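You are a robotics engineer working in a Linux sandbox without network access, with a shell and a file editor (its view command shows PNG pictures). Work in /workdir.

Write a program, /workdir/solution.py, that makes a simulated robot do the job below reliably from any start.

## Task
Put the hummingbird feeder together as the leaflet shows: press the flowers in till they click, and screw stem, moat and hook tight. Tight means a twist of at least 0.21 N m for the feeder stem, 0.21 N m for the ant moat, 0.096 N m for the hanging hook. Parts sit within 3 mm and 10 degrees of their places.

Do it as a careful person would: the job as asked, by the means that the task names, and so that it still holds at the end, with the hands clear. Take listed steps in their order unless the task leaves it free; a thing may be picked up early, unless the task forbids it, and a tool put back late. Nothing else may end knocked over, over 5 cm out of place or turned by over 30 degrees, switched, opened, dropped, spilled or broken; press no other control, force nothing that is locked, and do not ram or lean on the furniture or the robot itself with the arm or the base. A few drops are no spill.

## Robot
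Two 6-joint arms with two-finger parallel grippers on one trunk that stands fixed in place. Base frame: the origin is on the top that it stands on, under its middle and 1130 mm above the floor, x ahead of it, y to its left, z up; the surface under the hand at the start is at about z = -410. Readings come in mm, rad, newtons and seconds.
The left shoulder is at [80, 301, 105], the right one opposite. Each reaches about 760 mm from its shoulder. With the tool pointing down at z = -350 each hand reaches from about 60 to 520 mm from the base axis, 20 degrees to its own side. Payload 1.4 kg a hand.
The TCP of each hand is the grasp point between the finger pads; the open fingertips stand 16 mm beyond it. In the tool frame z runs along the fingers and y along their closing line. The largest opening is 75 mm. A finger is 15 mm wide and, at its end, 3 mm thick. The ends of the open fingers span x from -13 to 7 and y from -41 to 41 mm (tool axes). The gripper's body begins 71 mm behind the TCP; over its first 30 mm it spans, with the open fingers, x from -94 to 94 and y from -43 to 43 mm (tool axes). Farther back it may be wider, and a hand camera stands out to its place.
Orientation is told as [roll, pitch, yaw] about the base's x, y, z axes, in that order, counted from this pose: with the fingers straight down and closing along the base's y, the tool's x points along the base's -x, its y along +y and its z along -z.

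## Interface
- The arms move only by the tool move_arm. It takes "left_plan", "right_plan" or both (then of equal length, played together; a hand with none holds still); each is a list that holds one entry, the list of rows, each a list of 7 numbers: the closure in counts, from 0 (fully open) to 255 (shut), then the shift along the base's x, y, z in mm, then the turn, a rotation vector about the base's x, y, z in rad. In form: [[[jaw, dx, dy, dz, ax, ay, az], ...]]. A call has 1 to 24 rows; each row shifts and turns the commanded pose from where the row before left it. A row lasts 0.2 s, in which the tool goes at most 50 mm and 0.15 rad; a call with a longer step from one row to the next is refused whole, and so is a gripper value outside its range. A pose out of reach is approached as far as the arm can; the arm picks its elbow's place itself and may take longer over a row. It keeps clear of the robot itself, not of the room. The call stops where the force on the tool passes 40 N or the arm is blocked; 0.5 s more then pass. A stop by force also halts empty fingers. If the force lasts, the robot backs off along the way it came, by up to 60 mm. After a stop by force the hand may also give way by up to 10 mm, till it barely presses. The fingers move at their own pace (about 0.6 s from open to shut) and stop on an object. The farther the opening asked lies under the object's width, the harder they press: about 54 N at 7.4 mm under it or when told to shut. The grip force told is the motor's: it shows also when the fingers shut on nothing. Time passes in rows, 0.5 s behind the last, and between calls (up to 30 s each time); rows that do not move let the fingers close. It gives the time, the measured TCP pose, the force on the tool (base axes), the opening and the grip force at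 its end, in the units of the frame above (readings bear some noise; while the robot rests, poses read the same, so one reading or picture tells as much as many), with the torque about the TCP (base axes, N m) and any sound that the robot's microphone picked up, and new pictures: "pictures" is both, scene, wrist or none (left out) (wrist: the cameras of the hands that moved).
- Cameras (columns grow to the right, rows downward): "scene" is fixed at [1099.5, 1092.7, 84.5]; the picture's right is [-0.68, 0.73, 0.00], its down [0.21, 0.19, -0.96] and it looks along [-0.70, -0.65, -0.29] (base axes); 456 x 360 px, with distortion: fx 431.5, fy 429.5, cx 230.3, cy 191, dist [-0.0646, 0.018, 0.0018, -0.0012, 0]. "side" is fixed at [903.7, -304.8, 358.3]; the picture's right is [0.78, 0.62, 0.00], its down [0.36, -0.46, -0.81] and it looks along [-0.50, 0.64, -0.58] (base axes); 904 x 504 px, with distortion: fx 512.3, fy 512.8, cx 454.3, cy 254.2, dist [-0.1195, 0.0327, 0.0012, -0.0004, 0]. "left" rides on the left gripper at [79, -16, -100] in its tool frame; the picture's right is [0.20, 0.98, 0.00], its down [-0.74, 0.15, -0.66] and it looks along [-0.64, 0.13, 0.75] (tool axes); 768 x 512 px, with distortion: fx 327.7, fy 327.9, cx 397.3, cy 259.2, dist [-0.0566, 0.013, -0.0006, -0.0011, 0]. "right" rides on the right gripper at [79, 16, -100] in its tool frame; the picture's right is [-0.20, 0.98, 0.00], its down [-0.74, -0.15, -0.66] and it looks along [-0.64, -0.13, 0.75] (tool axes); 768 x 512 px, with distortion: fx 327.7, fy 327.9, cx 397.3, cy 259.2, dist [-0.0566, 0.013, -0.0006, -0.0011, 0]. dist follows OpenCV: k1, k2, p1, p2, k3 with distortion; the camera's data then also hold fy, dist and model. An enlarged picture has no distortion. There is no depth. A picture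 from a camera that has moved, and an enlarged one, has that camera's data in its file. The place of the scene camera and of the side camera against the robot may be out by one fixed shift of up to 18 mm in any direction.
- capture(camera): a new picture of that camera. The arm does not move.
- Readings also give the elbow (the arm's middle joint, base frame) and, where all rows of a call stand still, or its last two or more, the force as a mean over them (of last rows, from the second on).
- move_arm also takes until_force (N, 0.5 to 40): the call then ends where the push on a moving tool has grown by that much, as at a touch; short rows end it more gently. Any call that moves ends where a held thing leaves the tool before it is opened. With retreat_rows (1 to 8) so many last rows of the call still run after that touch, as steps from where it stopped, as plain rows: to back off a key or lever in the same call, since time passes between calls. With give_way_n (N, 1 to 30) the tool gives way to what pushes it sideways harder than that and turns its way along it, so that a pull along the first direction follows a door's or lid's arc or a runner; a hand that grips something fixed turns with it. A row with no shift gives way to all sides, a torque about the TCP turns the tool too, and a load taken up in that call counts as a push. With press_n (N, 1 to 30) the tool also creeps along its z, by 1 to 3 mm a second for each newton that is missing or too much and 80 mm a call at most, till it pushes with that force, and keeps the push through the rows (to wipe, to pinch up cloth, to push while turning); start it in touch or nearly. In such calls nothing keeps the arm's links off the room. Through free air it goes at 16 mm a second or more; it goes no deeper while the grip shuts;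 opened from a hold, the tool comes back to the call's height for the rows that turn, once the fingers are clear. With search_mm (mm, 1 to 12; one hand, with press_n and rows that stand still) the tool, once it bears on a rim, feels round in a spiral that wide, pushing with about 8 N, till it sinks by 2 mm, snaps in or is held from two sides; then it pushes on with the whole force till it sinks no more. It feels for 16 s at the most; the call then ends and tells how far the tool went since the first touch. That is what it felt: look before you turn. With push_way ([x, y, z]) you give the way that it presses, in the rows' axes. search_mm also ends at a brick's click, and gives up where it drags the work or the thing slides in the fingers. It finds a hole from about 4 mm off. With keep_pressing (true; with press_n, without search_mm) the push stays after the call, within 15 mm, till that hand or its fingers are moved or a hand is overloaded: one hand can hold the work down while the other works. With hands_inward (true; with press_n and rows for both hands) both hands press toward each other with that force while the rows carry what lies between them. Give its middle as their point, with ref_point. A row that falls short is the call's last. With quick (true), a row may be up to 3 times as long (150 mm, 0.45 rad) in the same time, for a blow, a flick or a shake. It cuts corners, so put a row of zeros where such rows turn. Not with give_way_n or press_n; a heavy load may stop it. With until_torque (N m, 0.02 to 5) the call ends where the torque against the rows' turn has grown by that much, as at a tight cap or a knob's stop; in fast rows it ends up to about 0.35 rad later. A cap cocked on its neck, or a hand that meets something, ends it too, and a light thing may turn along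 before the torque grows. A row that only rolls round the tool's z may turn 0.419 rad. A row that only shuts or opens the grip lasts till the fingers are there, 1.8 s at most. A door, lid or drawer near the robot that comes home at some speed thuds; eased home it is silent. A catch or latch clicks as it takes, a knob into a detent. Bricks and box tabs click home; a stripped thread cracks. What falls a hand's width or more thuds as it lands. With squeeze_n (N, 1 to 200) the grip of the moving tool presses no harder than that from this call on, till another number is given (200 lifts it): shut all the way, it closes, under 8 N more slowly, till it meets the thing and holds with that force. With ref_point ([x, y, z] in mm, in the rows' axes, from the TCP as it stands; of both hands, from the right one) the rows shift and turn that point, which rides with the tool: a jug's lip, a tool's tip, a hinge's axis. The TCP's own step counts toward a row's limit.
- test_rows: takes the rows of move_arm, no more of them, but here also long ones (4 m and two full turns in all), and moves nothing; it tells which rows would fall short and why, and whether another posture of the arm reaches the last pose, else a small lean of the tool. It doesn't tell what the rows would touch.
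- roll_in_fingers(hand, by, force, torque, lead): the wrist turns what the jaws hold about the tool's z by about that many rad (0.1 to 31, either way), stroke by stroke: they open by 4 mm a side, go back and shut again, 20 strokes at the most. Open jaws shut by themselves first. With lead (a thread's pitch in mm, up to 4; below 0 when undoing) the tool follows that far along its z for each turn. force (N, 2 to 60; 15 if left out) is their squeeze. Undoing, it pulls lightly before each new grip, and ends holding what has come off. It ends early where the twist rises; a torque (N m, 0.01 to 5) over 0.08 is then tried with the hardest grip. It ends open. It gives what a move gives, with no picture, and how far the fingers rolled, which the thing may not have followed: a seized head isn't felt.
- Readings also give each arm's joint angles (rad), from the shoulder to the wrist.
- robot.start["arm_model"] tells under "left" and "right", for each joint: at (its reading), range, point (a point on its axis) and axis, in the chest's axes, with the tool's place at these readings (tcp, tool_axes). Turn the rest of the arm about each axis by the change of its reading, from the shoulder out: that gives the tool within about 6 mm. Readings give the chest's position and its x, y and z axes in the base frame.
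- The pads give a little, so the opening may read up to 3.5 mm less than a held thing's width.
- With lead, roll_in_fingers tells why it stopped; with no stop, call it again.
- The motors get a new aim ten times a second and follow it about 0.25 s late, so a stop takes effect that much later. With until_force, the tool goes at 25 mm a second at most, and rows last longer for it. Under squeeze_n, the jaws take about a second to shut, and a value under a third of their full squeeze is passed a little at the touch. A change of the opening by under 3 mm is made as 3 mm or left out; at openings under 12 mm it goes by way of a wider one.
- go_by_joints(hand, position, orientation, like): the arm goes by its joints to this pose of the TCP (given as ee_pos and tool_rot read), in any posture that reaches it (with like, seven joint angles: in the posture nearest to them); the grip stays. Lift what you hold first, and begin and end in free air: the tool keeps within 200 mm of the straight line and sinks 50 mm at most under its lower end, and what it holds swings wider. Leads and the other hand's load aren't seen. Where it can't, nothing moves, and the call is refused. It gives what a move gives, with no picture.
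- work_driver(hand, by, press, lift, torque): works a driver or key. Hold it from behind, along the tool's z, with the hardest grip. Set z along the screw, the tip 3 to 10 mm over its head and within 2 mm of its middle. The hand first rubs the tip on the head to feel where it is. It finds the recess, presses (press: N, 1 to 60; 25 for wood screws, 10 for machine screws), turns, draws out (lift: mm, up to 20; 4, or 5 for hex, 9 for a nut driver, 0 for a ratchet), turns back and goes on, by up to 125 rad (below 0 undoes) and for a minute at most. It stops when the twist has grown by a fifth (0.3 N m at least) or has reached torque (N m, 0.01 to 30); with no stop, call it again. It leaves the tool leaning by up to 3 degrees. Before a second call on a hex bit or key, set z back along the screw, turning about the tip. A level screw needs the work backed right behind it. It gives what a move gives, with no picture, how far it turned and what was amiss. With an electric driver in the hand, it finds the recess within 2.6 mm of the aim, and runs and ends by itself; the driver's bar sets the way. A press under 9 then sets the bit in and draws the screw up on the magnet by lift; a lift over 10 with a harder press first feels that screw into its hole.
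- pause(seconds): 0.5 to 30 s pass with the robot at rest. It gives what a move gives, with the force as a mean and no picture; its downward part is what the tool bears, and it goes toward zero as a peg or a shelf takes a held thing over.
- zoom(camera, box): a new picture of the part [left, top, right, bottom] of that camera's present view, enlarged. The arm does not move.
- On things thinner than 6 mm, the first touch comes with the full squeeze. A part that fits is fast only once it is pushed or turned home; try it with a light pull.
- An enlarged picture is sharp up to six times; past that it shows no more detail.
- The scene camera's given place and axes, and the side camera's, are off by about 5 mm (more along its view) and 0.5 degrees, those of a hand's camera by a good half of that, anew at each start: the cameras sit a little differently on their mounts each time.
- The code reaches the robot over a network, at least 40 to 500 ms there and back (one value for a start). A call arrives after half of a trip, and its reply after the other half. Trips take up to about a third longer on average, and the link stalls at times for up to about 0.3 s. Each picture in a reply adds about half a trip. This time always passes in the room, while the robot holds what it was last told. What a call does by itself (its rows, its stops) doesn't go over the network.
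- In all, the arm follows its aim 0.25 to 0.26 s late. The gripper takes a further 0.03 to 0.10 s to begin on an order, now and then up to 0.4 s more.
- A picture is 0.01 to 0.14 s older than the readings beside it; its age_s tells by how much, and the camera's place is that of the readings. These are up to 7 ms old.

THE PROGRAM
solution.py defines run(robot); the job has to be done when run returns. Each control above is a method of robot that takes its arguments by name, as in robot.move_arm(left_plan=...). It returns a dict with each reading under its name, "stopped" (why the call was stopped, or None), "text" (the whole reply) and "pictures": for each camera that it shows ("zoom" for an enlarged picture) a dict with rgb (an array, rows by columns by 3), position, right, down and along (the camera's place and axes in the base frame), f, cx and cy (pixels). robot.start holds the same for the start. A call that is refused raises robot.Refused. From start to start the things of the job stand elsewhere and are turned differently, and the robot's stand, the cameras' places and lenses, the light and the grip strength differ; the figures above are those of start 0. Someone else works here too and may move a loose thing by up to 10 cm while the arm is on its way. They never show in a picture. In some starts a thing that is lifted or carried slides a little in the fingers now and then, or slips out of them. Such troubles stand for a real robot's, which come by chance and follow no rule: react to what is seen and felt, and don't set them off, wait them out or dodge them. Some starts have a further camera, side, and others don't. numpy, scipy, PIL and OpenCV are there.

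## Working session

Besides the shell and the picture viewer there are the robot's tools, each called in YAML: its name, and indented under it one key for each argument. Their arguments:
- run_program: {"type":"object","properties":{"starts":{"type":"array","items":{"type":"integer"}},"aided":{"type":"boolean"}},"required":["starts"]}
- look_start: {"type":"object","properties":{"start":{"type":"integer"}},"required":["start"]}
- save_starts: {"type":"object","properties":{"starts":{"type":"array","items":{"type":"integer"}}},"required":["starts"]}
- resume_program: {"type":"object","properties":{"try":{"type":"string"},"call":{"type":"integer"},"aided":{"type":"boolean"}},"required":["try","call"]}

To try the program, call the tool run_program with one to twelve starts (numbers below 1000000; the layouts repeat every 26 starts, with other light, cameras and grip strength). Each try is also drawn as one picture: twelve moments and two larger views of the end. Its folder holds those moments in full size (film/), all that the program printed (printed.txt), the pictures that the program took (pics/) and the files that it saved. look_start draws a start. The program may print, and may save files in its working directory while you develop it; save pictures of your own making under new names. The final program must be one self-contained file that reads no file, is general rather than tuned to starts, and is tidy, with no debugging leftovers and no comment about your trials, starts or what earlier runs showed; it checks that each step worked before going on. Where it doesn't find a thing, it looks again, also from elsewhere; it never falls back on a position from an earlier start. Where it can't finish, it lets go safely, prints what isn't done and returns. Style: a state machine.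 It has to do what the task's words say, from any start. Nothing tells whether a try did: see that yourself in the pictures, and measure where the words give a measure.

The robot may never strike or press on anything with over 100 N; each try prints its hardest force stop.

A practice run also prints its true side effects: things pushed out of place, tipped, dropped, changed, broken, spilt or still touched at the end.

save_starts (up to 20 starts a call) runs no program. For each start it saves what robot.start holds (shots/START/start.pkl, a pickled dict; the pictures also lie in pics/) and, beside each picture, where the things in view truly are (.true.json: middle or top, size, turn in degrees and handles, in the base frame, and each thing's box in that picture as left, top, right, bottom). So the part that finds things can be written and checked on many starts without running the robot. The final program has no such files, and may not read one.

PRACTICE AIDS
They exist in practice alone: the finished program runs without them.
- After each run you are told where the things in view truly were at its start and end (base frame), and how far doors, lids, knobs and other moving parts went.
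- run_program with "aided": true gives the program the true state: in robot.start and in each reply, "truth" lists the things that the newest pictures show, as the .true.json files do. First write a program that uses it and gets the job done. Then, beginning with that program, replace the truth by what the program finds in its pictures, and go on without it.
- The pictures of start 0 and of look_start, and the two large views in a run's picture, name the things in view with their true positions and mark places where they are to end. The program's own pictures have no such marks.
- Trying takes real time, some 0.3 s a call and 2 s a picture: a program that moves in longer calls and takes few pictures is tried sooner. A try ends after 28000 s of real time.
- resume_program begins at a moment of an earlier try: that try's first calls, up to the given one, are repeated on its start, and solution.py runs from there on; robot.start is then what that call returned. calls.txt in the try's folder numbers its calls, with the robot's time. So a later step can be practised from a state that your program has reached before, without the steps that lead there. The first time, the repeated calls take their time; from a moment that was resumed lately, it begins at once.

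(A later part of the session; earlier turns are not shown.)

```bash
cd /workdir/dev; cat p30_vision.py
```

```text
# ---------------------------------------------------------------- pictures

def tone(colour):
    """Hue shares and a lightly weighted brightness, so that shadows change it little."""
    total = colour.sum(-1, keepdims=True) + 0.06
    return np.concatenate([(colour + 0.02) / total, 0.08 * np.log(total)], -1)


TONES = tone(np.array(list(COLOURS.values())))
ALIKE = {"yellow": ["brass"], "brass": ["yellow"], "white": ["clear"], "clear": ["white"]}


class View:
    """One picture with its camera; colours are relative to the table top's."""

    def __init__(self, picture, pose, table_colour):
        self.pose = pose
        self.focal = np.array([picture["f"], picture.get("fy", picture["f"])])
        self.centre = np.array([picture["cx"], picture["cy"]])
        self.dist = np.array(picture.get("dist", np.zeros(5)), float)
        self.colour = cv2.GaussianBlur(picture["rgb"].astype(np.float32), (0, 0), 0.8)
        self.colour /= np.float32(table_colour)
        self.size = np.array(self.colour.shape[1::-1])
        self.hidden = np.zeros(self.colour.shape[:2], np.uint8)
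        scores = tone(self.colour) @ np.float32(TONES.T) - np.float32((TONES ** 2).sum(1) / 2)
        self.nearest = scores.argmax(-1).astype(np.uint8)

    def project(self, points):
        q = self.pose.inverse(points)
        depth = np.maximum(q[..., 2], 1.0)
        x, y = np.clip(q[..., 0] / depth, -3, 3), np.clip(q[..., 1] / depth, -3, 3)
        k1, k2, p1, p2, k3 = self.dist
        r2 = x * x + y * y
        gain = 1 + r2 * (k1 + r2 * (k2 + r2 * k3))
        return self.centre + self.focal * np.stack(
            [x * gain + 2 * p1 * x * y + p2 * (r2 + 2 * x * x),
             y * gain + 2 * p2 * x * y + p1 * (r2 + 2 * y * y)], -1)

    def rays(self, pixels):
        matrix = np.diag([*self.focal, 1.0])
        matrix[:2, 2] = self.centre
        flat = cv2.undistortPoints(np.reshape(pixels, (-1, 1, 2)).astype(float), matrix, self.dist)
        return unit(np.c_[flat[:, 0], np.ones(len(flat))] @ self.pose.R.T)

    def scale(self, point):
        """Pixels to the millimetre at a point."""
        return self.focal[0] / max(self.pose.inverse(point)[2], 20.0)

    def frames(self, point, margin):
        """Whether a point lies in the picture, or less than margin (mm) outside it."""
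        beyond = np.abs(self.project(point) - self.size / 2) - self.size / 2
        return self.pose.inverse(point)[2] > 40 and beyond.max() < margin * self.scale(point)

    def shows(self, pixels):
        inside = np.all((pixels >= 2) & (pixels < self.size - 3), axis=-1)
        u, v = np.moveaxis(np.clip(pixels, 0, self.size - 1).astype(int), -1, 0)
        return inside & (self.hidden[v, u] == 0)

    def sample(self, pixels):
        """Colours at a two-dimensional array of pixels."""
        return cv2.remap(self.colour, pixels.astype(np.float32), None, cv2.INTER_LINEAR,
                         borderMode=cv2.BORDER_REPLICATE)

    def hide(self, points):
        """Leaves out of account what lies behind the hull of these points."""
        if np.all(self.pose.inverse(points)[:, 2] > 5):
            outline = cv2.convexHull(self.project(points).round().astype(np.int32))
            cv2.fillConvexPoly(self.hidden, outline, 1)
            cv2.polylines(self.hidden, [outline], True, 1, 4)

    def without(self, parts):
        view = copy.copy(self)
        view.hidden = self.hidden.copy()
        for part in parts:
            view.hide(part.contours(self.pose.p, 8.0)[0])
        return view

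    def has_colour(self, points, name, strictly=False):
        """For each point: 1 if it is seen in that colour, -1 if in another, 0 if it is not seen."""
        right = np.isin(COLOUR_NAMES, [name] + ([] if strictly else ALIKE.get(name, [])))
        pixels = self.project(points) + 0.5
        u, v = np.moveaxis(np.clip(pixels, 0, self.size - 1).astype(int), -1, 0)
        return np.where(right[self.nearest[v, u]], 1, -1) * self.shows(pixels)


def spot(view, parts, radius, step=3.0):
    """Finds the level shift, within radius, for which the colours of some parts agree best.

    Returns that shift and the agreement, which is 1 at best.
    """
    eye, (middle, size) = view.pose.p, extent(parts)
    across = turn_onto(UP, unit(middle - eye))[:, :2]
    grid = np.mgrid[-1:1:48j, -1:1:48j].reshape(2, -1).T
    rays = unit(middle + 1.1 * (size + 6) * grid @ across.T - eye)
    reach, colour, _ = first_hit(parts, eye, rays)
    hit = np.isfinite(reach)
    border = cv2.dilate(np.uint8(hit.reshape(48, 48)), np.ones((7, 7), np.uint8)).ravel() > hit
    points = eye + rays * np.where(hit, reach, np.linalg.norm(middle - eye))[:, None]
    colours, counts = np.unique(colour[hit], return_counts=True)
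    groups = [(hit & (colour == c), c, np.sqrt(n)) for c, n in zip(colours, counts) if n > 8]
    total = sum(weight for *_, weight in groups)
    groups.append((border, colours[counts.argmax()], -total))
    offsets = np.arange(-(radius // step), radius // step + 1) * step
    shifts = np.stack(np.meshgrid(offsets, offsets, 0), -1).reshape(-1, 3)
    score = np.zeros(len(shifts))
    for chosen, c, weight in groups:
        probes = points[chosen]
        if len(probes):
            probes = probes[np.linspace(0, len(probes) - 1, min(len(probes), 50)).astype(int)]
            agreement = view.has_colour(shifts[:, None] + probes, COLOUR_NAMES[c], weight < 0)
            score += weight * agreement.mean(1)
    score /= 2 * total
    best = np.argmax(score - 0.03 * np.linalg.norm(shifts, axis=1) / radius)
    return shifts[best], score[best]


def find_spin(view, part):
    """Turns the part about its axis till its marks agree with the view; tells how well they do."""
    points, colour, sign, symmetry = MARKS[part.kind]
    angles = np.arange(60) * 2 * np.pi / 60 / symmetry
    turned = np.array([points @ turn(UP * angle).T for angle in angles])
    score = sign * view.has_colour(part.pose(turned), colour).mean(1)
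    peak = np.maximum(0, score - (score.max() + np.median(score)) / 2)
    peak *= np.abs(wrap(symmetry * (angles - angles[score.argmax()]))) < 1.3
    angle = np.angle(np.sum(peak * np.exp(1j * symmetry * angles))) / symmetry
    part.pose = part.pose @ Pose(R=turn(UP * angle))
    return (score.max() - score.min()) / 2


class Edges:
    """The changes of colour that some parts should cause in a view, and where they do."""

    def __init__(self, view, parts, others, spacing):
        eye = view.pose.p
        found = [part.contours(eye, spacing) for part in parts]
        points, tangents = (np.vstack(column) for column in zip(*found))
        seen = view.shows(view.project(points))
        points, tangents = points[seen], tangents[seen]
        across = unit(np.cross(points - eye, tangents))
        scene = [*parts, *others]
        t0, c0, _ = first_hit(scene, eye, unit(points - 0.08 * across - eye))
        t1, c1, _ = first_hit(scene, eye, unit(points + 0.08 * across - eye))
        keep = (c0 != c1) & (np.minimum(t0, t1) > np.linalg.norm(points - eye, axis=1) - 2)
        self.view = view
        self.points = points[keep]
        self.change = TONES[c1[keep]] - TONES[c0[keep]]
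        along = unit(view.project(self.points + 0.1 * tangents[keep]) - view.project(self.points))
        normal = along[:, ::-1] * [1, -1]
        aside = view.project(self.points + 0.1 * across[keep]) - view.project(self.points)
        self.normal = normal * np.sign(np.sum(normal * aside, 1))[:, None]

    def search(self, reach):
        """Looks for each edge up to reach pixels to either side of where it should be."""
        view = self.view
        offsets = np.arange(-int(reach) - 5, int(reach) + 6)
        start = view.project(self.points)
        line = start[:, None] + offsets[:, None] * self.normal[:, None]
        aside = 1.5 * (self.normal[:, ::-1] * [1, -1])[:, None]
        colour = sum(view.sample(line + k * aside) for k in (-1, 0, 1)) / 3
        strength = np.sum(self.change ** 2, 1)
        level = np.einsum("nsk,nk->ns", tone(colour), self.change / strength[:, None])
        rise = (level[:, 4:] - level[:, :-4])[:, 3:-3] * view.shows(line[:, 5:-5])
        best = np.argmax(np.minimum(rise, 0.7 + 0.1 * rise)
                         * np.exp(-0.5 * (offsets[5:-5] / (1.2 * reach)) ** 2), 1)
        rows = np.arange(len(best))[:, None]
        self.found = rise[rows[:, 0], best] > 0.22
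        window = colour[rows, best[:, None] + np.arange(1, 10)] ** 2
        span = window[:, -1] - window[:, 0]
        share = np.einsum("nsk,nk->ns", window - window[:, :1], span)
        share = np.clip(share / (np.sum(span ** 2, 1)[:, None] + 1e-9), 0, 1)
        offset = offsets[5 + best] + 4.5 - share.sum(1)
        self.pixels = start + offset[:, None] * self.normal
        self.weight = self.found * np.minimum(1, strength / 0.12 ** 2)
        self.plainness = np.minimum(1, strength / 0.04 ** 2) ** 2

    def misfit(self, points):
        return np.sum((self.view.project(points) - self.pixels) * self.normal, 1)


class Fit:
    """What a view tells of a pose: the share of edges that agree, and linear equations."""

    def __init__(self, pose, share, equations):
        self.pose, self.share, self.good = pose, share, share > 0.55
        self.equations = np.linalg.qr(equations, mode="r")[:6]

    def misfit(self, pose):
        return self.equations @ np.r_[self.pose.step_to(pose), 1]

    def slopes_about(self, point):
        """How the misfit grows with a shift, and with a turn about a point."""
        shift, twist = self.equations[:, :3], self.equations[:, 3:6]
        return np.c_[shift, twist + np.cross(self.pose.p - point, shift)]


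def fit(view, parts, others=(), slack=6.0, shift=10.0, tilt=0.05, spin=0.01):
    """Moves the parts as one body onto their edges in the view.

    slack is how far (mm) they may be off in the picture; shift (mm), tilt and spin (rad) tell how
    well their pose is known. The first part's pose stands for the whole.
    """
    first = parts[0].pose
    seats = [first.inverse @ part.pose for part in parts]
    scale = view.scale(first.p)
    prior = np.diag(np.r_[np.ones(3) / np.square(shift), np.ones(3) / tilt ** 2])
    prior[3:, 3:] += np.outer(first.axis, first.axis) * (1 / spin ** 2 - 1 / tilt ** 2)
    width = max(part.shape[:, 2].max() for part in parts)
    reach = max(slack * scale, 4)
    for _ in range(int(np.ceil(np.log(reach / 4) / np.log(1.7))) + 2):
        edges = Edges(view, parts, others, np.clip(width / 16, 0.8, 3.0))
        if len(edges.points) < 12:
            return Fit(first, 0.0, np.zeros((7, 7)))
        edges.search(reach)
        pose = parts[0].pose
        local = pose.inverse(edges.points)
        for cutoff in np.geomspace(1.5 * reach, max(reach / 2.5, 2.5), 4):
            error = edges.misfit(pose(local))
            slopes = np.stack([edges.misfit(pose.nudged(step)(local)) - error
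                               for step in 1e-4 * np.eye(6)], 1) / 1e-4
            weight = edges.weight * np.maximum(0, 1 - (error / cutoff) ** 2) ** 2
            weight = weight / (0.5 * cutoff) ** 2 * min(1, 60 / (weight.sum() + 1e-9))
            information = slopes.T @ (weight[:, None] * slopes) + prior
            pull = slopes.T @ (weight * error) + prior @ first.step_to(pose)
            pose = pose.nudged(-np.linalg.solve(information, pull))
        for part, seat in zip(parts, seats):
            part.pose = pose @ seat
        reach = max(reach / 1.7, 4)
    error = edges.misfit(pose(local))
    share = np.average(edges.found & (np.abs(error) < max(1.5, 0.5 * scale)), weights=edges.plainness)
    return Fit(pose, share, np.sqrt(weight)[:, None] * np.c_[slopes, error])


def measure(view, parts, others, radius, sink=0.3, tilt=0.008):
    """Fits parts that stand together within radius of where they are thought to be.

    They are left where they were unless the fit is good.
    """
    before = [part.pose for part in parts]
    middle, size = extent(parts)
    if not view.frames(middle, size / 3):
        return Fit(before[0], 0.0, np.zeros((7, 7)))
    if radius > 4:
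        shift = spot(view, parts, radius)[0]
        for part in parts:
            part.pose = part.pose.shifted(shift)
    petalled = parts[0].kind == "flower"
    for slack in (5.0, 1.5):
        if petalled:
            find_spin(view, parts[0])
        result = fit(view, parts, others, slack, np.array([8, 8, sink]), tilt,
                     spin=0.2 if petalled else 0.01)
    if not result.good:
        for part, pose in zip(parts, before):
            part.pose = pose
    return result


def search(views, part, known, **leeway):
    """Seeks a part all over the table, apart from the known ones; returns a view that shows it."""
    found = []
    for view in views:
        masked = view.without(known)
        for x, y in itertools.product(range(250, 620, 120), range(-100, 870, 120)):
            trial = Part(part.kind, Pose([x, y, part.pose.p[2]], part.pose.R))
            if view.frames(trial.middle, 70):
                shift, score = spot(masked, [trial], 60, 4)
                found.append((score, trial.pose.shifted(shift), view))
    for score, pose, view in sorted(found, key=lambda entry: -entry[0])[:5]:
        trial = Part(part.kind, pose)
        if score > 0.35 and measure(view, [trial], known, 0, **leeway).good:
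            part.pose = trial.pose
            return view
    return None


def find_fingertip(view, point):
    """The pixel of a dark fingertip near a point; the view is given in tool axes."""
    y, z = np.mgrid[-9:9:0.1, -18:12:0.1]
    plane = point + np.stack([0 * y, y, z], -1)
    colour = view.sample(view.project(plane))
    level = np.minimum(colour.max(-1) + 2 * np.ptp(colour, axis=-1), 1.0)
    dark = level < (np.percentile(level[:, :40], 20) + np.median(level[:, -40:])) / 2
    _, labels = cv2.connectedComponents(cv2.morphologyEx(np.uint8(dark), cv2.MORPH_OPEN,
                                                         np.ones((7, 7), np.uint8)))
    finger = labels == np.bincount(labels[:, :40].ravel(), dark[:, :40].ravel()).argmax()
    end = z[finger].max()
    cap = finger & (z > end - 0.8)
    if end > 11 or np.ptp(y[cap]) > 4.5:
        return None
    return view.project(point + [0, y[cap].mean(), end + 0.05])
```

```bash
cd /workdir/dev; cat p40_arm.py p50_hand.py
```

```text
# ---------------------------------------------------------------- the arm's build

REAL_JOINTS = [0, 1, 3, 4, 5, 6]
FINGERTIP = np.array([6.0, 1.6, 15.3])     # its corner on the camera's side, from the pad's middle
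PAD_END = np.array([1.0, 0.0, 17.0])       # middle of the fingertips, as they meet things

# Convex pieces of one finger (y counts from its pad) and of the gripper's body, in tool axes.
KNEE = [(6, 0, -13), (6, 7, -13), (-30, 0, -13), (-30, 7, -13)]
FINGER = [np.array([(6, 0, 15.5), (6, 3.3, 15.5), (-4, 0, 15.5), (-4, 3.3, 15.5), *KNEE]),
          np.array([(5, 0, -71), (5, 25, -71), (5, 25, -52), (-70, 0, -45), (-70, 20, -62), *KNEE])]
HOUSING = np.array([(x, y, z) for x in (-94, 7) for y in (-43, 43) for z in (-66, -100)])


def hand_pieces(opening):
    return [HOUSING] + [(piece + [0, opening / 2, 0]) * [1, side, 1]
                        for piece in FINGER for side in (-1, 1)]


def heading_of(tool):
    """The direction on the table at right angles to the closing line, away from the camera."""
    return np.arctan2(-tool.R[0, 1], tool.R[1, 1])


def tool_reading(reply, hand="left"):
    R = Rotation.from_euler("xyz", reply[hand + "_tool_rot"]).as_matrix()
    return Pose(reply[hand + "_ee_pos"], R @ DOWNWARD)


def camera_reading(picture):
    return Pose(picture["position"], squared_up([picture[k] for k in ("right", "down", "along")]))


class Chain:
    """The joints of the left arm as its own model tells them."""

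    def __init__(self, start):
        model = start["arm_model"]["left"]
        chest = np.array(start["chest position"])
        self.zero, self.limits, points, axes = (
            np.array(model[key])[REAL_JOINTS] for key in ("at", "range", "point", "axis"))
        self.points, self.axes = points + chest, unit(axes)
        self.tool = Pose(model["tcp"] + chest, squared_up(model["tool_axes"]))

    def frames(self, joints):
        """The tool's pose, and a point and the axis of each joint."""
        R, p = np.eye(3), np.zeros(3)
        points, axes = np.empty((2, 6, 3))
        for i, angle in enumerate(joints - self.zero):
            points[i], axes[i] = R @ self.points[i] + p, R @ self.axes[i]
            R = R @ turn(self.axes[i] * angle)
            p = points[i] - R @ self.points[i]
        return Pose(p, R) @ self.tool, points, axes

    def pose(self, joints):
        return self.frames(joints)[0]

    def torques(self, joints, point, force):
        """The torque (N m) that a force at a point puts on each joint."""
        _, points, axes = self.frames(joints)
        return np.cross(axes, point - points) @ force / 1000

    def weight(self, joints):
        """Roughly the torque that the arm's own weight puts on each joint."""
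        tool, points, axes = self.frames(joints)
        middles = np.vstack([(points[1:4] + points[2:5]) / 2, points[5], points[5] + 40 * tool.axis])
        masses = np.array([1.5, 1.0, 0.45, 0.4, 0.6]) * (np.arange(1, 6) >= np.arange(6)[:, None])
        levers = np.cross(axes[:, None], middles - points[:, None])[..., 2]
        return -0.00981 * np.sum(masses * levers, 1)

    def solve(self, pose, joints):
        """Joint angles for a tool pose, sought from the given ones; None if there are none."""
        for _ in range(25):
            tool, points, axes = self.frames(joints)
            error = tool.step_to(pose) * [1, 1, 1, 200, 200, 200]
            if np.abs(error).max() < 0.01:
                return joints
            slopes = np.vstack([np.cross(axes, tool.p - points).T, 200 * axes.T])
            step = slopes.T @ np.linalg.solve(slopes @ slopes.T + 9 * np.eye(6), error)
            joints = joints + step * min(1, 0.5 / np.abs(step).max())
            joints[2] = max(joints[2], 0.05)
        return None


class Build:
    """Where the tool and its camera truly are for given joint readings.

    The errors are: height and tilt of the stand, an offset for each joint, the sag of three joints
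    per N m, the play of the first joint, and the camera's place on its mount.
    """

    EXPECTED = np.r_[np.zeros(9), 0, 0.0008, 0.012, 0.0023, np.zeros(6)]
    SPREAD = np.r_[10, 0.02, 0.02, 1e-4, [0.03] * 4, 0.1, 0.0005, 0.0005, 0.005, 0.001,
                   [3] * 3, [0.006] * 3]

    def __init__(self, chain, read_mount, errors=EXPECTED):
        self.chain, self.read_mount, self.errors = chain, read_mount, errors
        self.stand = Pose((0, 0, errors[0])).turned(turn([*errors[1:3], 0]), chain.points[0])
        self.mount = read_mount.nudged(errors[13:])

    def bend(self, weight, lean):
        """What the joints stand beyond their readings."""
        errors = self.errors
        return errors[3:9] + np.r_[-errors[12] * lean, errors[9:12] * weight[1:4], 0, 0]

    def tool(self, joints, lean=0.0):
        return self.stand @ self.chain.pose(joints + self.bend(self.chain.weight(joints), lean))

    def solve(self, pose, near, lean=0.0, margin=0.02):
        """The joint readings that put the tool at a true pose; None if it is out of reach."""
        joints = self.chain.solve(self.stand.inverse @ pose, near)
        if joints is None:
            return None
        joints = joints - self.bend(self.chain.weight(joints), lean)
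        low, high = self.chain.limits.T
        return joints if np.all((joints > low + margin) & (joints < high - margin)) else None


def calibrate(build, surveys, tips, places):
    """Fits the arm's errors and the parts' places to what the camera saw.

    surveys holds (joints, lean, camera pose assumed, {kind: Fit}), tips holds (view, point in the
    tool, pixel), places the rough position of each kind.
    """
    kinds = list(places)
    count = len(Build.EXPECTED)
    jitter = np.r_[[0.4] * 3, [0.002] * 3]
    weights, whiteners = [], []
    for joints, _, camera, fits in surveys:
        weights.append(build.chain.weight(joints))
        slopes = np.vstack([fit.slopes_about(camera.p) for fit in fits.values()]) * jitter
        whiteners.append(np.linalg.inv(np.linalg.cholesky(np.eye(len(slopes)) + slopes @ slopes.T)))

    def unpack(values):
        spots = {kind: np.r_[xy, TABLE_Z] for kind, xy in zip(kinds, values[count:].reshape(-1, 2))}
        return Build(build.chain, build.read_mount, values[:count]), spots

    def misfit(values):
        trial, spots = unpack(values)
        rows = [(trial.errors - Build.EXPECTED) / Build.SPREAD]
        for (joints, lean, camera, fits), weight, whitener in zip(surveys, weights, whiteners):
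            true = trial.stand @ build.chain.pose(joints + trial.bend(weight, lean)) @ trial.mount
            back = camera @ true.inverse
            rows.append(whitener @ np.concatenate([
                fit.misfit(back @ Pose(spots[kind], fit.pose.R)) for kind, fit in fits.items()]))
        for view, point, pixel in tips:
            view.pose = trial.mount
            rows.append((view.project(point) - pixel) / (0.12 * view.scale(point)))
        return np.concatenate(rows)

    start = np.r_[build.errors, np.ravel([places[kind][:2] for kind in kinds])]
    scale = np.r_[Build.SPREAD, np.full(2 * len(kinds), 5.0)]
    result = least_squares(misfit, start, x_scale=scale, loss="soft_l1", f_scale=1.5, max_nfev=25)
    return *unpack(result.x), np.sqrt(np.mean(result.fun ** 2))

# ---------------------------------------------------------------- moving the hand

class Setback(Exception):
    """A step did not work out and has to be taken up again."""


class Hand:
    """The left arm, steered in true poses, with its gripper and camera."""

    TRAIL = np.array([4, 12, 6.5, 7, 5, 4]) / 1000     # how far each joint trails its command
    STIFFNESS = np.array([80, 80, 80, 10, 10, 10])     # N m per rad

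    def __init__(self, robot):
        self.robot = robot
        start = robot.start
        self.chain = Chain(start)
        self.build = Build(self.chain,
                           tool_reading(start).inverse @ camera_reading(start["pictures"]["left"]))
        self.aim = self.goal = np.array(start["left_joint angles"])[REAL_JOINTS]
        self.way = self.trim = np.zeros(6)
        self.lean = 0.0
        self.closure = 0.0
        self.sounds = ""
        self.table_colour = np.ones(3)
        self.read(start)

    def read(self, reply):
        joints = np.array(reply["left_joint angles"])[REAL_JOINTS]
        tool, points, axes = self.chain.frames(joints)
        slopes = np.vstack([np.cross(axes, tool.p - points).T / 0.15, axes.T / 0.001])
        error = tool.step_to(tool_reading(reply)) / np.repeat([0.15, 0.001], 3)
        joints += np.linalg.solve(slopes.T @ slopes + np.eye(6) / 0.0007 ** 2, slopes.T @ error)
        self.joints = joints
        self.opening = reply["left_grip_width"]
        self.twist = reply["left_ft_torque"][2]
        self.sounds += "".join(line for line in reply.get("text", "").splitlines()
                               if line.startswith("heard"))

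    @property
    def pose(self):
        return self.build.tool(self.joints, self.lean)

    def command(self, aims, **options):
        """Commands the joints through the aims; tells whether the arm was left to do so."""
        last, rows, swivel = self.chain.pose(self.aim), [], self.joints[0]
        for aim in aims:
            if abs(aim[0] - swivel) > 0.008:
                self.lean, swivel = np.sign(aim[0] - swivel), aim[0]
            goal = self.chain.pose(aim)
            length = np.linalg.norm(last.step_to(goal).reshape(2, 3), axis=1)
            for left in range(int(np.max(length / [48, 0.145])) + 1, 0, -1):
                step = last.step_to(goal) / left
                step = np.r_[step[:3].round(1), step[3:].round(3)]
                last = last.nudged(step)
                rows.append([self.closure, *step.tolist()])
        for first in range(0, len(rows), 24):
            reply = self.robot.move_arm(left_plan=[rows[first:first + 24]], **options)
            self.read(reply)
            if reply["stopped"] or "out of reach" in reply["text"]:
                self.aim = self.goal = self.joints
                self.way = self.trim = np.zeros(6)
                return False
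        reached = self.chain.solve(last, aim)
        self.aim = aim if reached is None else reached
        return True

    def follow(self, path, press=0.0, **options):
        """Takes the joints through some postures, leading them by as much as they trail.

        With press, they are also led by what makes the tool bear down with that force.
        """
        aims = []
        give = 1 / self.STIFFNESS + self.build.errors[[9, 9, 10, 11, 11, 11]]
        for joints in path:
            self.way = np.clip(self.way + (joints - self.goal) / 0.002, -1, 1)
            self.goal = joints
            load = self.chain.torques(joints, self.chain.pose(joints)(PAD_END), -press * UP)
            aims.append(joints + self.TRAIL * self.way + self.trim + give * load)
        return self.command(aims, **options)

    def go(self, path):
        """Follows a path on which nothing should be in the way."""
        if not path:
            raise Setback("the arm has no way there")
        if not self.follow(path):
            raise Setback("the arm was stopped on its way")

    def sweep(self, first, last):
        """The postures on the way from one to another by the joints."""
        poses = [self.chain.pose(joints) for joints in np.linspace(first, last, 9)]
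        longest = np.max([np.linalg.norm(a.step_to(b).reshape(2, 3), axis=1)
                          for a, b in zip(poses, poses[1:])], 0)
        return list(np.linspace(first, last, int(8 * np.max(longest / [32, 0.11])) + 2)[1:])

    def through(self, joints, poses):
        """The postures that lead on from one through some poses; none if they are out of reach."""
        path = [joints]
        for pose in poses:
            path.append(self.build.solve(pose, path[-1], self.lean, 0.0))
            if path[-1] is None:
                return []
        return path[1:]

    def line(self, joints, pose, stride):
        """The postures, stride mm apart, on a straight line to a pose."""
        start = self.build.tool(joints, self.lean)
        step = start.step_to(pose)
        count = int(max(np.linalg.norm(step[:3]) / stride, np.linalg.norm(step[3:]) / 0.1)) + 1
        return self.through(joints, [start.nudged(step * (i + 1) / count) for i in range(count)])

    def move(self, pose, stride=10.0):
        path = self.line(self.goal, pose, stride)
        self.go(path + path[-1:])

    def off(self, pose):
        """How far the tool is from a pose, in mm; height and turn count less."""
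        return np.linalg.norm(self.pose.step_to(pose) * [1, 1, 0.4, 30, 30, 15])

    def come_down(self, pose, rise=9.0):
        """Comes down onto a pose in free air, each joint from one side, and learns from the miss."""
        top = self.line(self.goal, pose.shifted(UP * rise), 10)
        down = top and self.line(top[-1], pose, 3.1)
        if down:
            travel = down[-1] - top[-1]
            sway = np.where(travel > 0.001, -1, 1) * np.maximum(0, 0.008 - np.abs(travel))
            down = top + [top[-1] + sway, top[-1]] + down + down[-1:] * 3
        self.go(down)
        miss = self.goal - self.joints
        note("  down", self.pose.step_to(pose)[:3], (self.trim * 1000).round(), self.way.round(1))
        if np.abs(miss).max() < 0.025:
            self.trim = np.clip(self.trim + 0.45 * miss, -0.012, 0.012)

    def settle(self, pose, tolerance, tries=4):
        for _ in range(tries):
            if self.off(pose) > tolerance:
                self.come_down(pose)

    def relax(self):
        self.goal, self.way = self.joints, np.zeros(6)
        self.command([self.joints] * 2)

    def set_opening(self, opening):
        self.closure = float(np.clip(round(255 * (1 - opening / 75)), 0, 255))
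        self.command([self.aim])

    def picture(self):
        return self.robot.capture(camera="left")["pictures"]["left"]

    def look(self):
        return self.view(self.picture(), self.pose, self.opening)

    def look_closer(self, view, point, radius):
        """An enlarged picture of what lies round a point in the present view."""
        half = np.clip(radius * view.scale(point), 43, 250) * np.array([1.5, 1])
        centre = np.clip(view.project(point), half, view.size - half)
        box = np.r_[centre - half, centre + half].astype(int).tolist()
        picture = self.robot.zoom(camera="left", box=box)["pictures"]["zoom"]
        return self.view(picture, self.pose, self.opening)

    def view(self, picture, tool, opening):
        """A picture with its true camera, and with the hand itself masked."""
        view = View(picture, tool @ self.build.mount, self.table_colour)
        for piece in hand_pieces(opening):
            view.hide(tool(piece))
        return view

    def guess(self, pose):
        """A posture from which to seek the joints for a pose."""
        outward = self.bearing(pose.p)
        return np.array([-outward, 1.2, 1.3, 0.5, 1.57, wrap(heading_of(pose) - outward)])

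    def posture(self, pose):
        return self.build.solve(pose, self.guess(pose))

    def bearing(self, point):
        x, y, _ = point - self.chain.points[0]
        return np.arctan2(y, x)

    def facing(self, point, yaw=0.0, tilt=0.0):
        return turn(UP * (self.bearing(point) + yaw)) @ turn([0, -tilt, 0]) @ DOWNWARD
```

```bash
cd /workdir/dev; cat p60_survey.py p70_plan.py p80_bench.py
```

```text
# ---------------------------------------------------------------- getting one's bearings

# Outlooks: bearing (deg) and distance from the arm's base, height, yaw and tilt (deg) of the tool.
CLOSE_UPS = [(48, 440, -240, 0, 10), (42, 400, -240, 80, 0), (20, 370, -230, -75, 0),
             (5, 280, -260, 0, 20), (0, 400, -240, 60, -15), (-15, 400, -230, 100, 0),
             (-40, 400, -250, 0, 0), (-35, 300, -240, -50, 15), (-25, 290, -250, 20, 25),
             (-5, 330, -270, 0, -5)]
OVERVIEW = [(-38, 300, -90, 0, -20), (-30, 330, -90, 0, -3), (0, 320, -90, 0, -5),
            (35, 350, -90, 0, -18), (42, 380, -90, 0, 0)]
LANDMARKS = ["dish", "ring", "guard", "cover", "shade", "moat", "stem"]


def park_right_arm(robot):
    shift = np.array([300, -250, 112]) - robot.start["right_ee_pos"]
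    count = int(np.linalg.norm(shift) / 35) + 1
    robot.move_arm(right_plan=[[[0, *(shift / count).tolist(), 0, 0, 0]] * count])


def outlook_pose(hand, outlook):
    bearing, distance, z, yaw, tilt = outlook
    point = hand.chain.points[0] * [1, 1, 0] + turn(UP * np.radians(bearing)) @ [distance, 0, z]
    return Pose(point, hand.facing(point, np.radians(yaw), np.radians(tilt)))


def visit(hand, outlook):
    """Takes a picture from an outlook; returns it with the joint readings."""
    joints = hand.posture(outlook_pose(hand, outlook))
    if joints is not None:
        hand.go(hand.sweep(hand.joints, joints) + [joints] * 4)
    return hand.picture(), hand.joints, hand.lean, hand.opening


def shot_view(hand, shot):
    picture, joints, lean, opening = shot
    return hand.view(picture, hand.build.tool(joints, lean), opening)


def table_colour(view):
    """The commonest colour on the part of the table before the arm."""
    points = np.stack(np.mgrid[260:500:6, 100:550:6, TABLE_Z:TABLE_Z + 1], -1).reshape(1, -1, 3)
    pixels = view.project(points)
    return np.median(view.sample(pixels)[view.shows(pixels)], 0)


def see_fingertips(hand):
    """Pixels of both fingertips at several openings, which tie the camera to the fingers."""
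    tips = []
    for opening in (20, 48, 75):
        hand.set_opening(opening)
        picture = hand.robot.zoom(camera="left", box=[250, 120, 550, 320])["pictures"]["zoom"]
        view = View(picture, hand.build.mount, hand.table_colour)
        for side in (-1, 1):
            point = (FINGERTIP + [0, hand.opening / 2, 0]) * [1, side, 1]
            pixel = find_fingertip(view, point)
            if pixel is not None:
                tips.append((view, point, pixel))
    return tips


def survey(hand):
    """Looks over the table and learns the arm's errors; returns the views, the newest first."""
    hand.table_colour = table_colour(shot_view(hand, visit(hand, OVERVIEW[2])))
    tips = see_fingertips(hand)
    shots = [visit(hand, outlook) for outlook in CLOSE_UPS]
    tips += see_fingertips(hand)
    shots += [visit(hand, outlook) for outlook in OVERVIEW]
    if len(tips) < 4:
        raise Setback("the fingertips cannot be made out")
    views = [shot_view(hand, shot) for shot in shots[len(CLOSE_UPS):]]
    parts = [Part(kind, Pose([0, 0, TABLE_Z])) for kind in LANDMARKS]
    places = {part.kind: part.pose.p for part in parts if search(views, part, [], sink=8, tilt=0.03)}
    for radius, sink, tilt in ((40, 8, 0.03), (8, 2, 0.01)):
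        surveys = []
        for shot in shots:
            view = shot_view(hand, shot)
            parts = [Part(kind, Pose(place)) for kind, place in places.items()]
            fits = {part.kind: measure(view, [part], but(parts, part), radius, sink, tilt)
                    for part in parts}
            fits = {kind: result for kind, result in fits.items() if result.share > 0.65}
            if fits:
                surveys.append((shot[1], shot[2], view.pose, fits))
        if len(surveys) < 6:
            raise Setback("too few of the parts are in sight")
        hand.build, places, scatter = calibrate(hand.build, surveys, tips, places)
        note("survey", [len(s[3]) for s in surveys], len(tips), round(scatter, 2))
    return ([shot_view(hand, shot) for shot in shots[::-1]],
            [Part(kind, Pose(place)) for kind, place in places.items()])

# ---------------------------------------------------------------- planning

# How a part is held: distance of the hold from its axis, height of the fingertips on it, width
# there, opening on the way, and the tilt of the hand that suits it best.
Grip = namedtuple("Grip", "offset z width opening tilt")
GRIPS = {
    "ring": Grip(88.2, 1.0, 4, 16, 0.0), "guard": Grip(0, 5.5, 26, 42, 0.0),
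    "cover": Grip(0, 12.5, 28, 44, 0.0), "flower": Grip(0, 13.0, 24, 33, 0.3),
    "stem": Grip(0, 68.0, 22, 40, 0.0), "shade": Grip(0, 26.5, 26, 42, 0.0),
    "moat": Grip(0, 11.0, 48, 64, 0.0), "hook": Grip(0, 42.0, 3.6, 44, 0.2),
}
CAMERA_ARM = np.array(list(itertools.product((-15, 98), (-32, 6), (-128, -88))))
WRIST = circle(33, 0, 8).repeat(2, 0) + np.tile([(-44, 0, -100), (-44, 0, -170)], (8, 1))


def planes(points):
    return np.unique(ConvexHull(points).equations.round(3), axis=0)


class Room:
    """Tells how far the hand, with what it holds, stays from some parts and from the table."""

    def __init__(self, hand, parts, opening, load=None):
        self.hand = hand
        self.clouds = [(part, part.pose(surface(part.kind))) for part in parts]
        self.pieces = [*hand_pieces(opening), CAMERA_ARM, WRIST]
        if load is not None:
            rim = circle(load.radius, 0, 12) * 1.04
            self.pieces.append(load.pose(np.vstack([rim, rim + UP * load.height])))
        self.planes = [planes(piece) for piece in self.pieces]

    def gaps(self, joints):
        """The gap between each piece of the hand and the parts, in mm; last, that of the wrist."""
        tool = self.hand.build.tool(joints)
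        near = [cloud for part, cloud in self.clouds
                if np.linalg.norm(part.middle - tool([0, 0, -60])) < part.size + 210]
        points = np.vstack([*near, [[0, 0, 1e4]]])
        local = tool.inverse(points)
        gaps = [np.max(local @ faces[:, :3].T + faces[:, 3], 1).min() for faces in self.planes]
        _, centres, axes = self.hand.chain.frames(joints)
        motors = np.array([centres[3], centres[4] + 25 * axes[4], (centres[2] + 2 * centres[3]) / 3])
        return np.r_[gaps, np.linalg.norm(points[:, None] - motors, axis=2).min() - 58]

    def cramp(self, joints):
        """A price for a posture in which the hand works close to things; inf if it would touch."""
        tool = self.hand.build.tool(joints)
        gaps = self.gaps(joints)
        fingers, rest = gaps[1:3].min(), np.delete(gaps, [1, 2]).min()
        corners = tool(np.vstack([HOUSING, CAMERA_ARM]))
        rest = min(rest, corners[:, 2].min() - TABLE_Z)
        if fingers < 1.5 or rest < 5:
            return np.inf
        leaflet = np.min(corners[:, 0] + 0.8 * (corners[:, 2] - TABLE_Z)) - 240
        stretch = max(0, 0.75 - joints[2])
        return 1 / min(fingers, 6) + 4 / min(rest, 30) + max(0, -leaflet) / 15 + 4 * stretch ** 2

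    def free(self, path, floor):
        corners = np.vstack(self.pieces)
        return all(self.hand.build.tool(joints)(corners)[:, 2].min() > floor
                   and self.gaps(joints).min() > 14 for joints in path)

    def route(self, pose, floor):
        """Postures that take the hand to a pose, over floor and whatever is in the way."""
        hand = self.hand
        start, goal = hand.pose, hand.posture(pose)
        if goal is None:
            return []
        for level in np.arange(max(start.p[2], pose.p[2]), 0, 15):
            up = hand.line(hand.joints, start.shifted(UP * (level - start.p[2])), 22)
            down = hand.line(goal, pose.shifted(UP * (level - pose.p[2])), 18)
            if up and down:
                across = hand.sweep(up[-1], down[-1])
                if self.free(across, floor):
                    return up + up[-1:] + across + down[::-1] + [goal]
        return []


def best_posture(hand, room, choices, rises=(0, 25, 70)):
    """Of some (price, tool pose) choices, the cheapest that can be reached from above."""
    best = (np.inf, None)
    for price, pose in sorted(choices, key=lambda choice: choice[0]):
        if price + 0.3 >= best[0]:
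            break
        joints, worst = hand.guess(pose), 0.0
        for rise in rises:
            joints = hand.build.solve(pose.shifted(UP * rise), joints, margin=0.12)
            worst = np.inf if joints is None else max(worst, room.cramp(joints))
            if price + worst >= best[0]:
                break
        else:
            best = (price + worst, pose)
    return best[1]


def grasp_pose(part, heading, tilt, side=1):
    """The tool's pose on a standing part; the jaws close across the heading."""
    grip = GRIPS[part.kind]
    R = turn(UP * heading) @ turn([0, -tilt, 0]) @ DOWNWARD
    point = part.pose([0, 0, grip.z + 3 * abs(np.sin(tilt))]) + side * grip.offset * R[:, 1]
    return Pose(point - R @ PAD_END, R)


def grasp_choices(hand, part):
    """(price, tool pose) for the ways in which a standing part can be taken."""
    spin = part.pose.spin
    headings = {"ring": spin + np.radians(np.arange(0, 360, 60)),
                "flower": spin + np.radians(np.arange(18, 360, 36)),
                "hook": spin + np.radians(np.add.outer([0, 180], [-30, -15, 0, 15, 30]).ravel())}
    outward = hand.bearing(part.pose.p)
    for heading in headings.get(part.kind, outward + np.radians(np.arange(-105, 106, 15))):
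        yaw = abs(wrap(heading - outward))
        for tilt in np.radians(np.arange(-15, 46, 5)):
            for side in (1, -1) if part.kind == "ring" else (1,):
                if yaw < 2.0:
                    askew = abs(np.sin(heading - spin)) if part.kind == "hook" else 0
                    price = 0.15 * yaw + 1.5 * abs(tilt - GRIPS[part.kind].tilt) + askew
                    yield price, grasp_pose(part, heading, tilt, side)


def place_choices(hand, seat, place):
    """(price, tool pose) for putting a held part at a place, turned any way about its axis."""
    tool = Pose(place.p, turn_onto(UP, place.axis)) @ seat.inverse
    for yaw in np.radians(np.arange(-105, 106, 15)):
        yield 0.15 * abs(yaw), tool.turned(
            turn(place.axis * (hand.bearing(place.p) + yaw - heading_of(tool))), place.p)

# ---------------------------------------------------------------- what stands where

HOLDER_LIFT = 5.0                          # how high the flowers stand in their holder
NUDGE = 115.0                              # how far someone may have moved a thing


def standing(kind, place):
    return Part(kind, Pose([*place[:2], TABLE_Z + (HOLDER_LIFT if kind == "flower" else 0)]))


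class Bench:
    """The feeder so far, the loose parts whose places are known, and those yet to be found."""

    def __init__(self, views, landmarks):
        self.feeder = [part for part in landmarks if part.kind == "dish"]
        self.loose = but(landmarks, *self.feeder)
        found = [part.kind for part in landmarks]
        self.unseen = [standing(step.kind, (0, 0)) for step in STEPS if step.kind not in found]
        if not self.feeder:
            raise Setback("the dish is not in sight")
        self.seek(views)

    @property
    def things(self):
        return self.feeder + self.loose

    @property
    def floor(self):
        """The height above which no loose part is met, wherever it may have been moved."""
        return TABLE_Z + 14 + max(part.height for part in self.loose + self.unseen + self.feeder[:1])

    def found(self, part, view):
        part.pose = part.pose.levelled()
        if part.kind in MARKS:
            find_spin(view, part)
        if part in self.unseen:
            self.unseen.remove(part)
            self.loose.append(part)

    def seek(self, views):
        """Seeks the unseen parts all over the table."""
        for kind in dict.fromkeys(part.kind for part in self.unseen):
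            alike = [part for part in self.unseen if part.kind == kind]
            view = search(views, alike[0], self.things)
            if view:
                self.found(alike[0], view)
                for view in [view, *views]:
                    self.seek_near(view, [p for p in alike if p in self.unseen], alike[0].pose.p)

    def seek_near(self, view, parts, place=None):
        """Seeks parts round a place, or else round their own; returns those that it finds."""
        seen = []
        for part in parts:
            known = but(self.things, *but(parts, *seen))
            trial = standing(part.kind, part.pose.p if place is None else place)
            if measure(view.without(known), [trial], known, NUDGE).good:
                part.pose = trial.pose
                self.found(part, view)
                seen.append(part)
            elif place is not None:
                break
        return seen

    def see_loose(self, view, place):
        """Measures the loose parts round a place anew; returns those that are seen."""
        near = [part for part in self.loose if np.linalg.norm(part.pose.p - place) < 170
                and view.frames(part.middle, 0)]
        seen = [part for part in near if measure(view, [part], but(self.things, part), 8).good]
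        for part in seen:
            self.found(part, view)
        seen += self.seek_near(view, but(near, *seen))
        return seen + self.seek_near(view, [p for p in self.unseen if p.kind == "flower"], place)

    def see_feeder(self, view, held=(), close=False):
        """Measures the feeder anew and tells whether it is seen; the ring has too much play."""
        core = [part for part in self.feeder if part.kind != "ring"]
        others = [*but(self.things, *core), *held]
        first = core[0].pose
        seats = [first.inverse @ part.pose for part in self.feeder]
        cover = [part for part in core if part.kind == "cover"]
        for radius in (0,) if close else (0, 20, NUDGE):
            if radius:
                start = first.shifted(spot(view.without(held), core, radius)[0])
                self.put_feeder(start, seats)
                if cover:
                    trial = copy.copy(cover[0])
                    find_spin(view, trial)
                    self.put_feeder(start.turned(trial.pose.R @ cover[0].pose.R.T), seats)
            result = fit(view, core, others, 1.5 if close else 5, np.array([3, 3, 0.5]), 0.002,
                         0.002 if close or not cover else 0.06)
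            note("   feeder", radius, close, result.share, first.step_to(result.pose)[:3], np.degrees(first.step_to(result.pose)[5]), truth(core[0]))
            pose = result.pose.levelled(result.pose(UP * 50)) if result.good else first
            self.put_feeder(pose, seats)
            if result.good:
                return True
        return False

    def put_feeder(self, pose, seats):
        for part, seat in zip(self.feeder, seats):
            part.pose = pose @ seat
```

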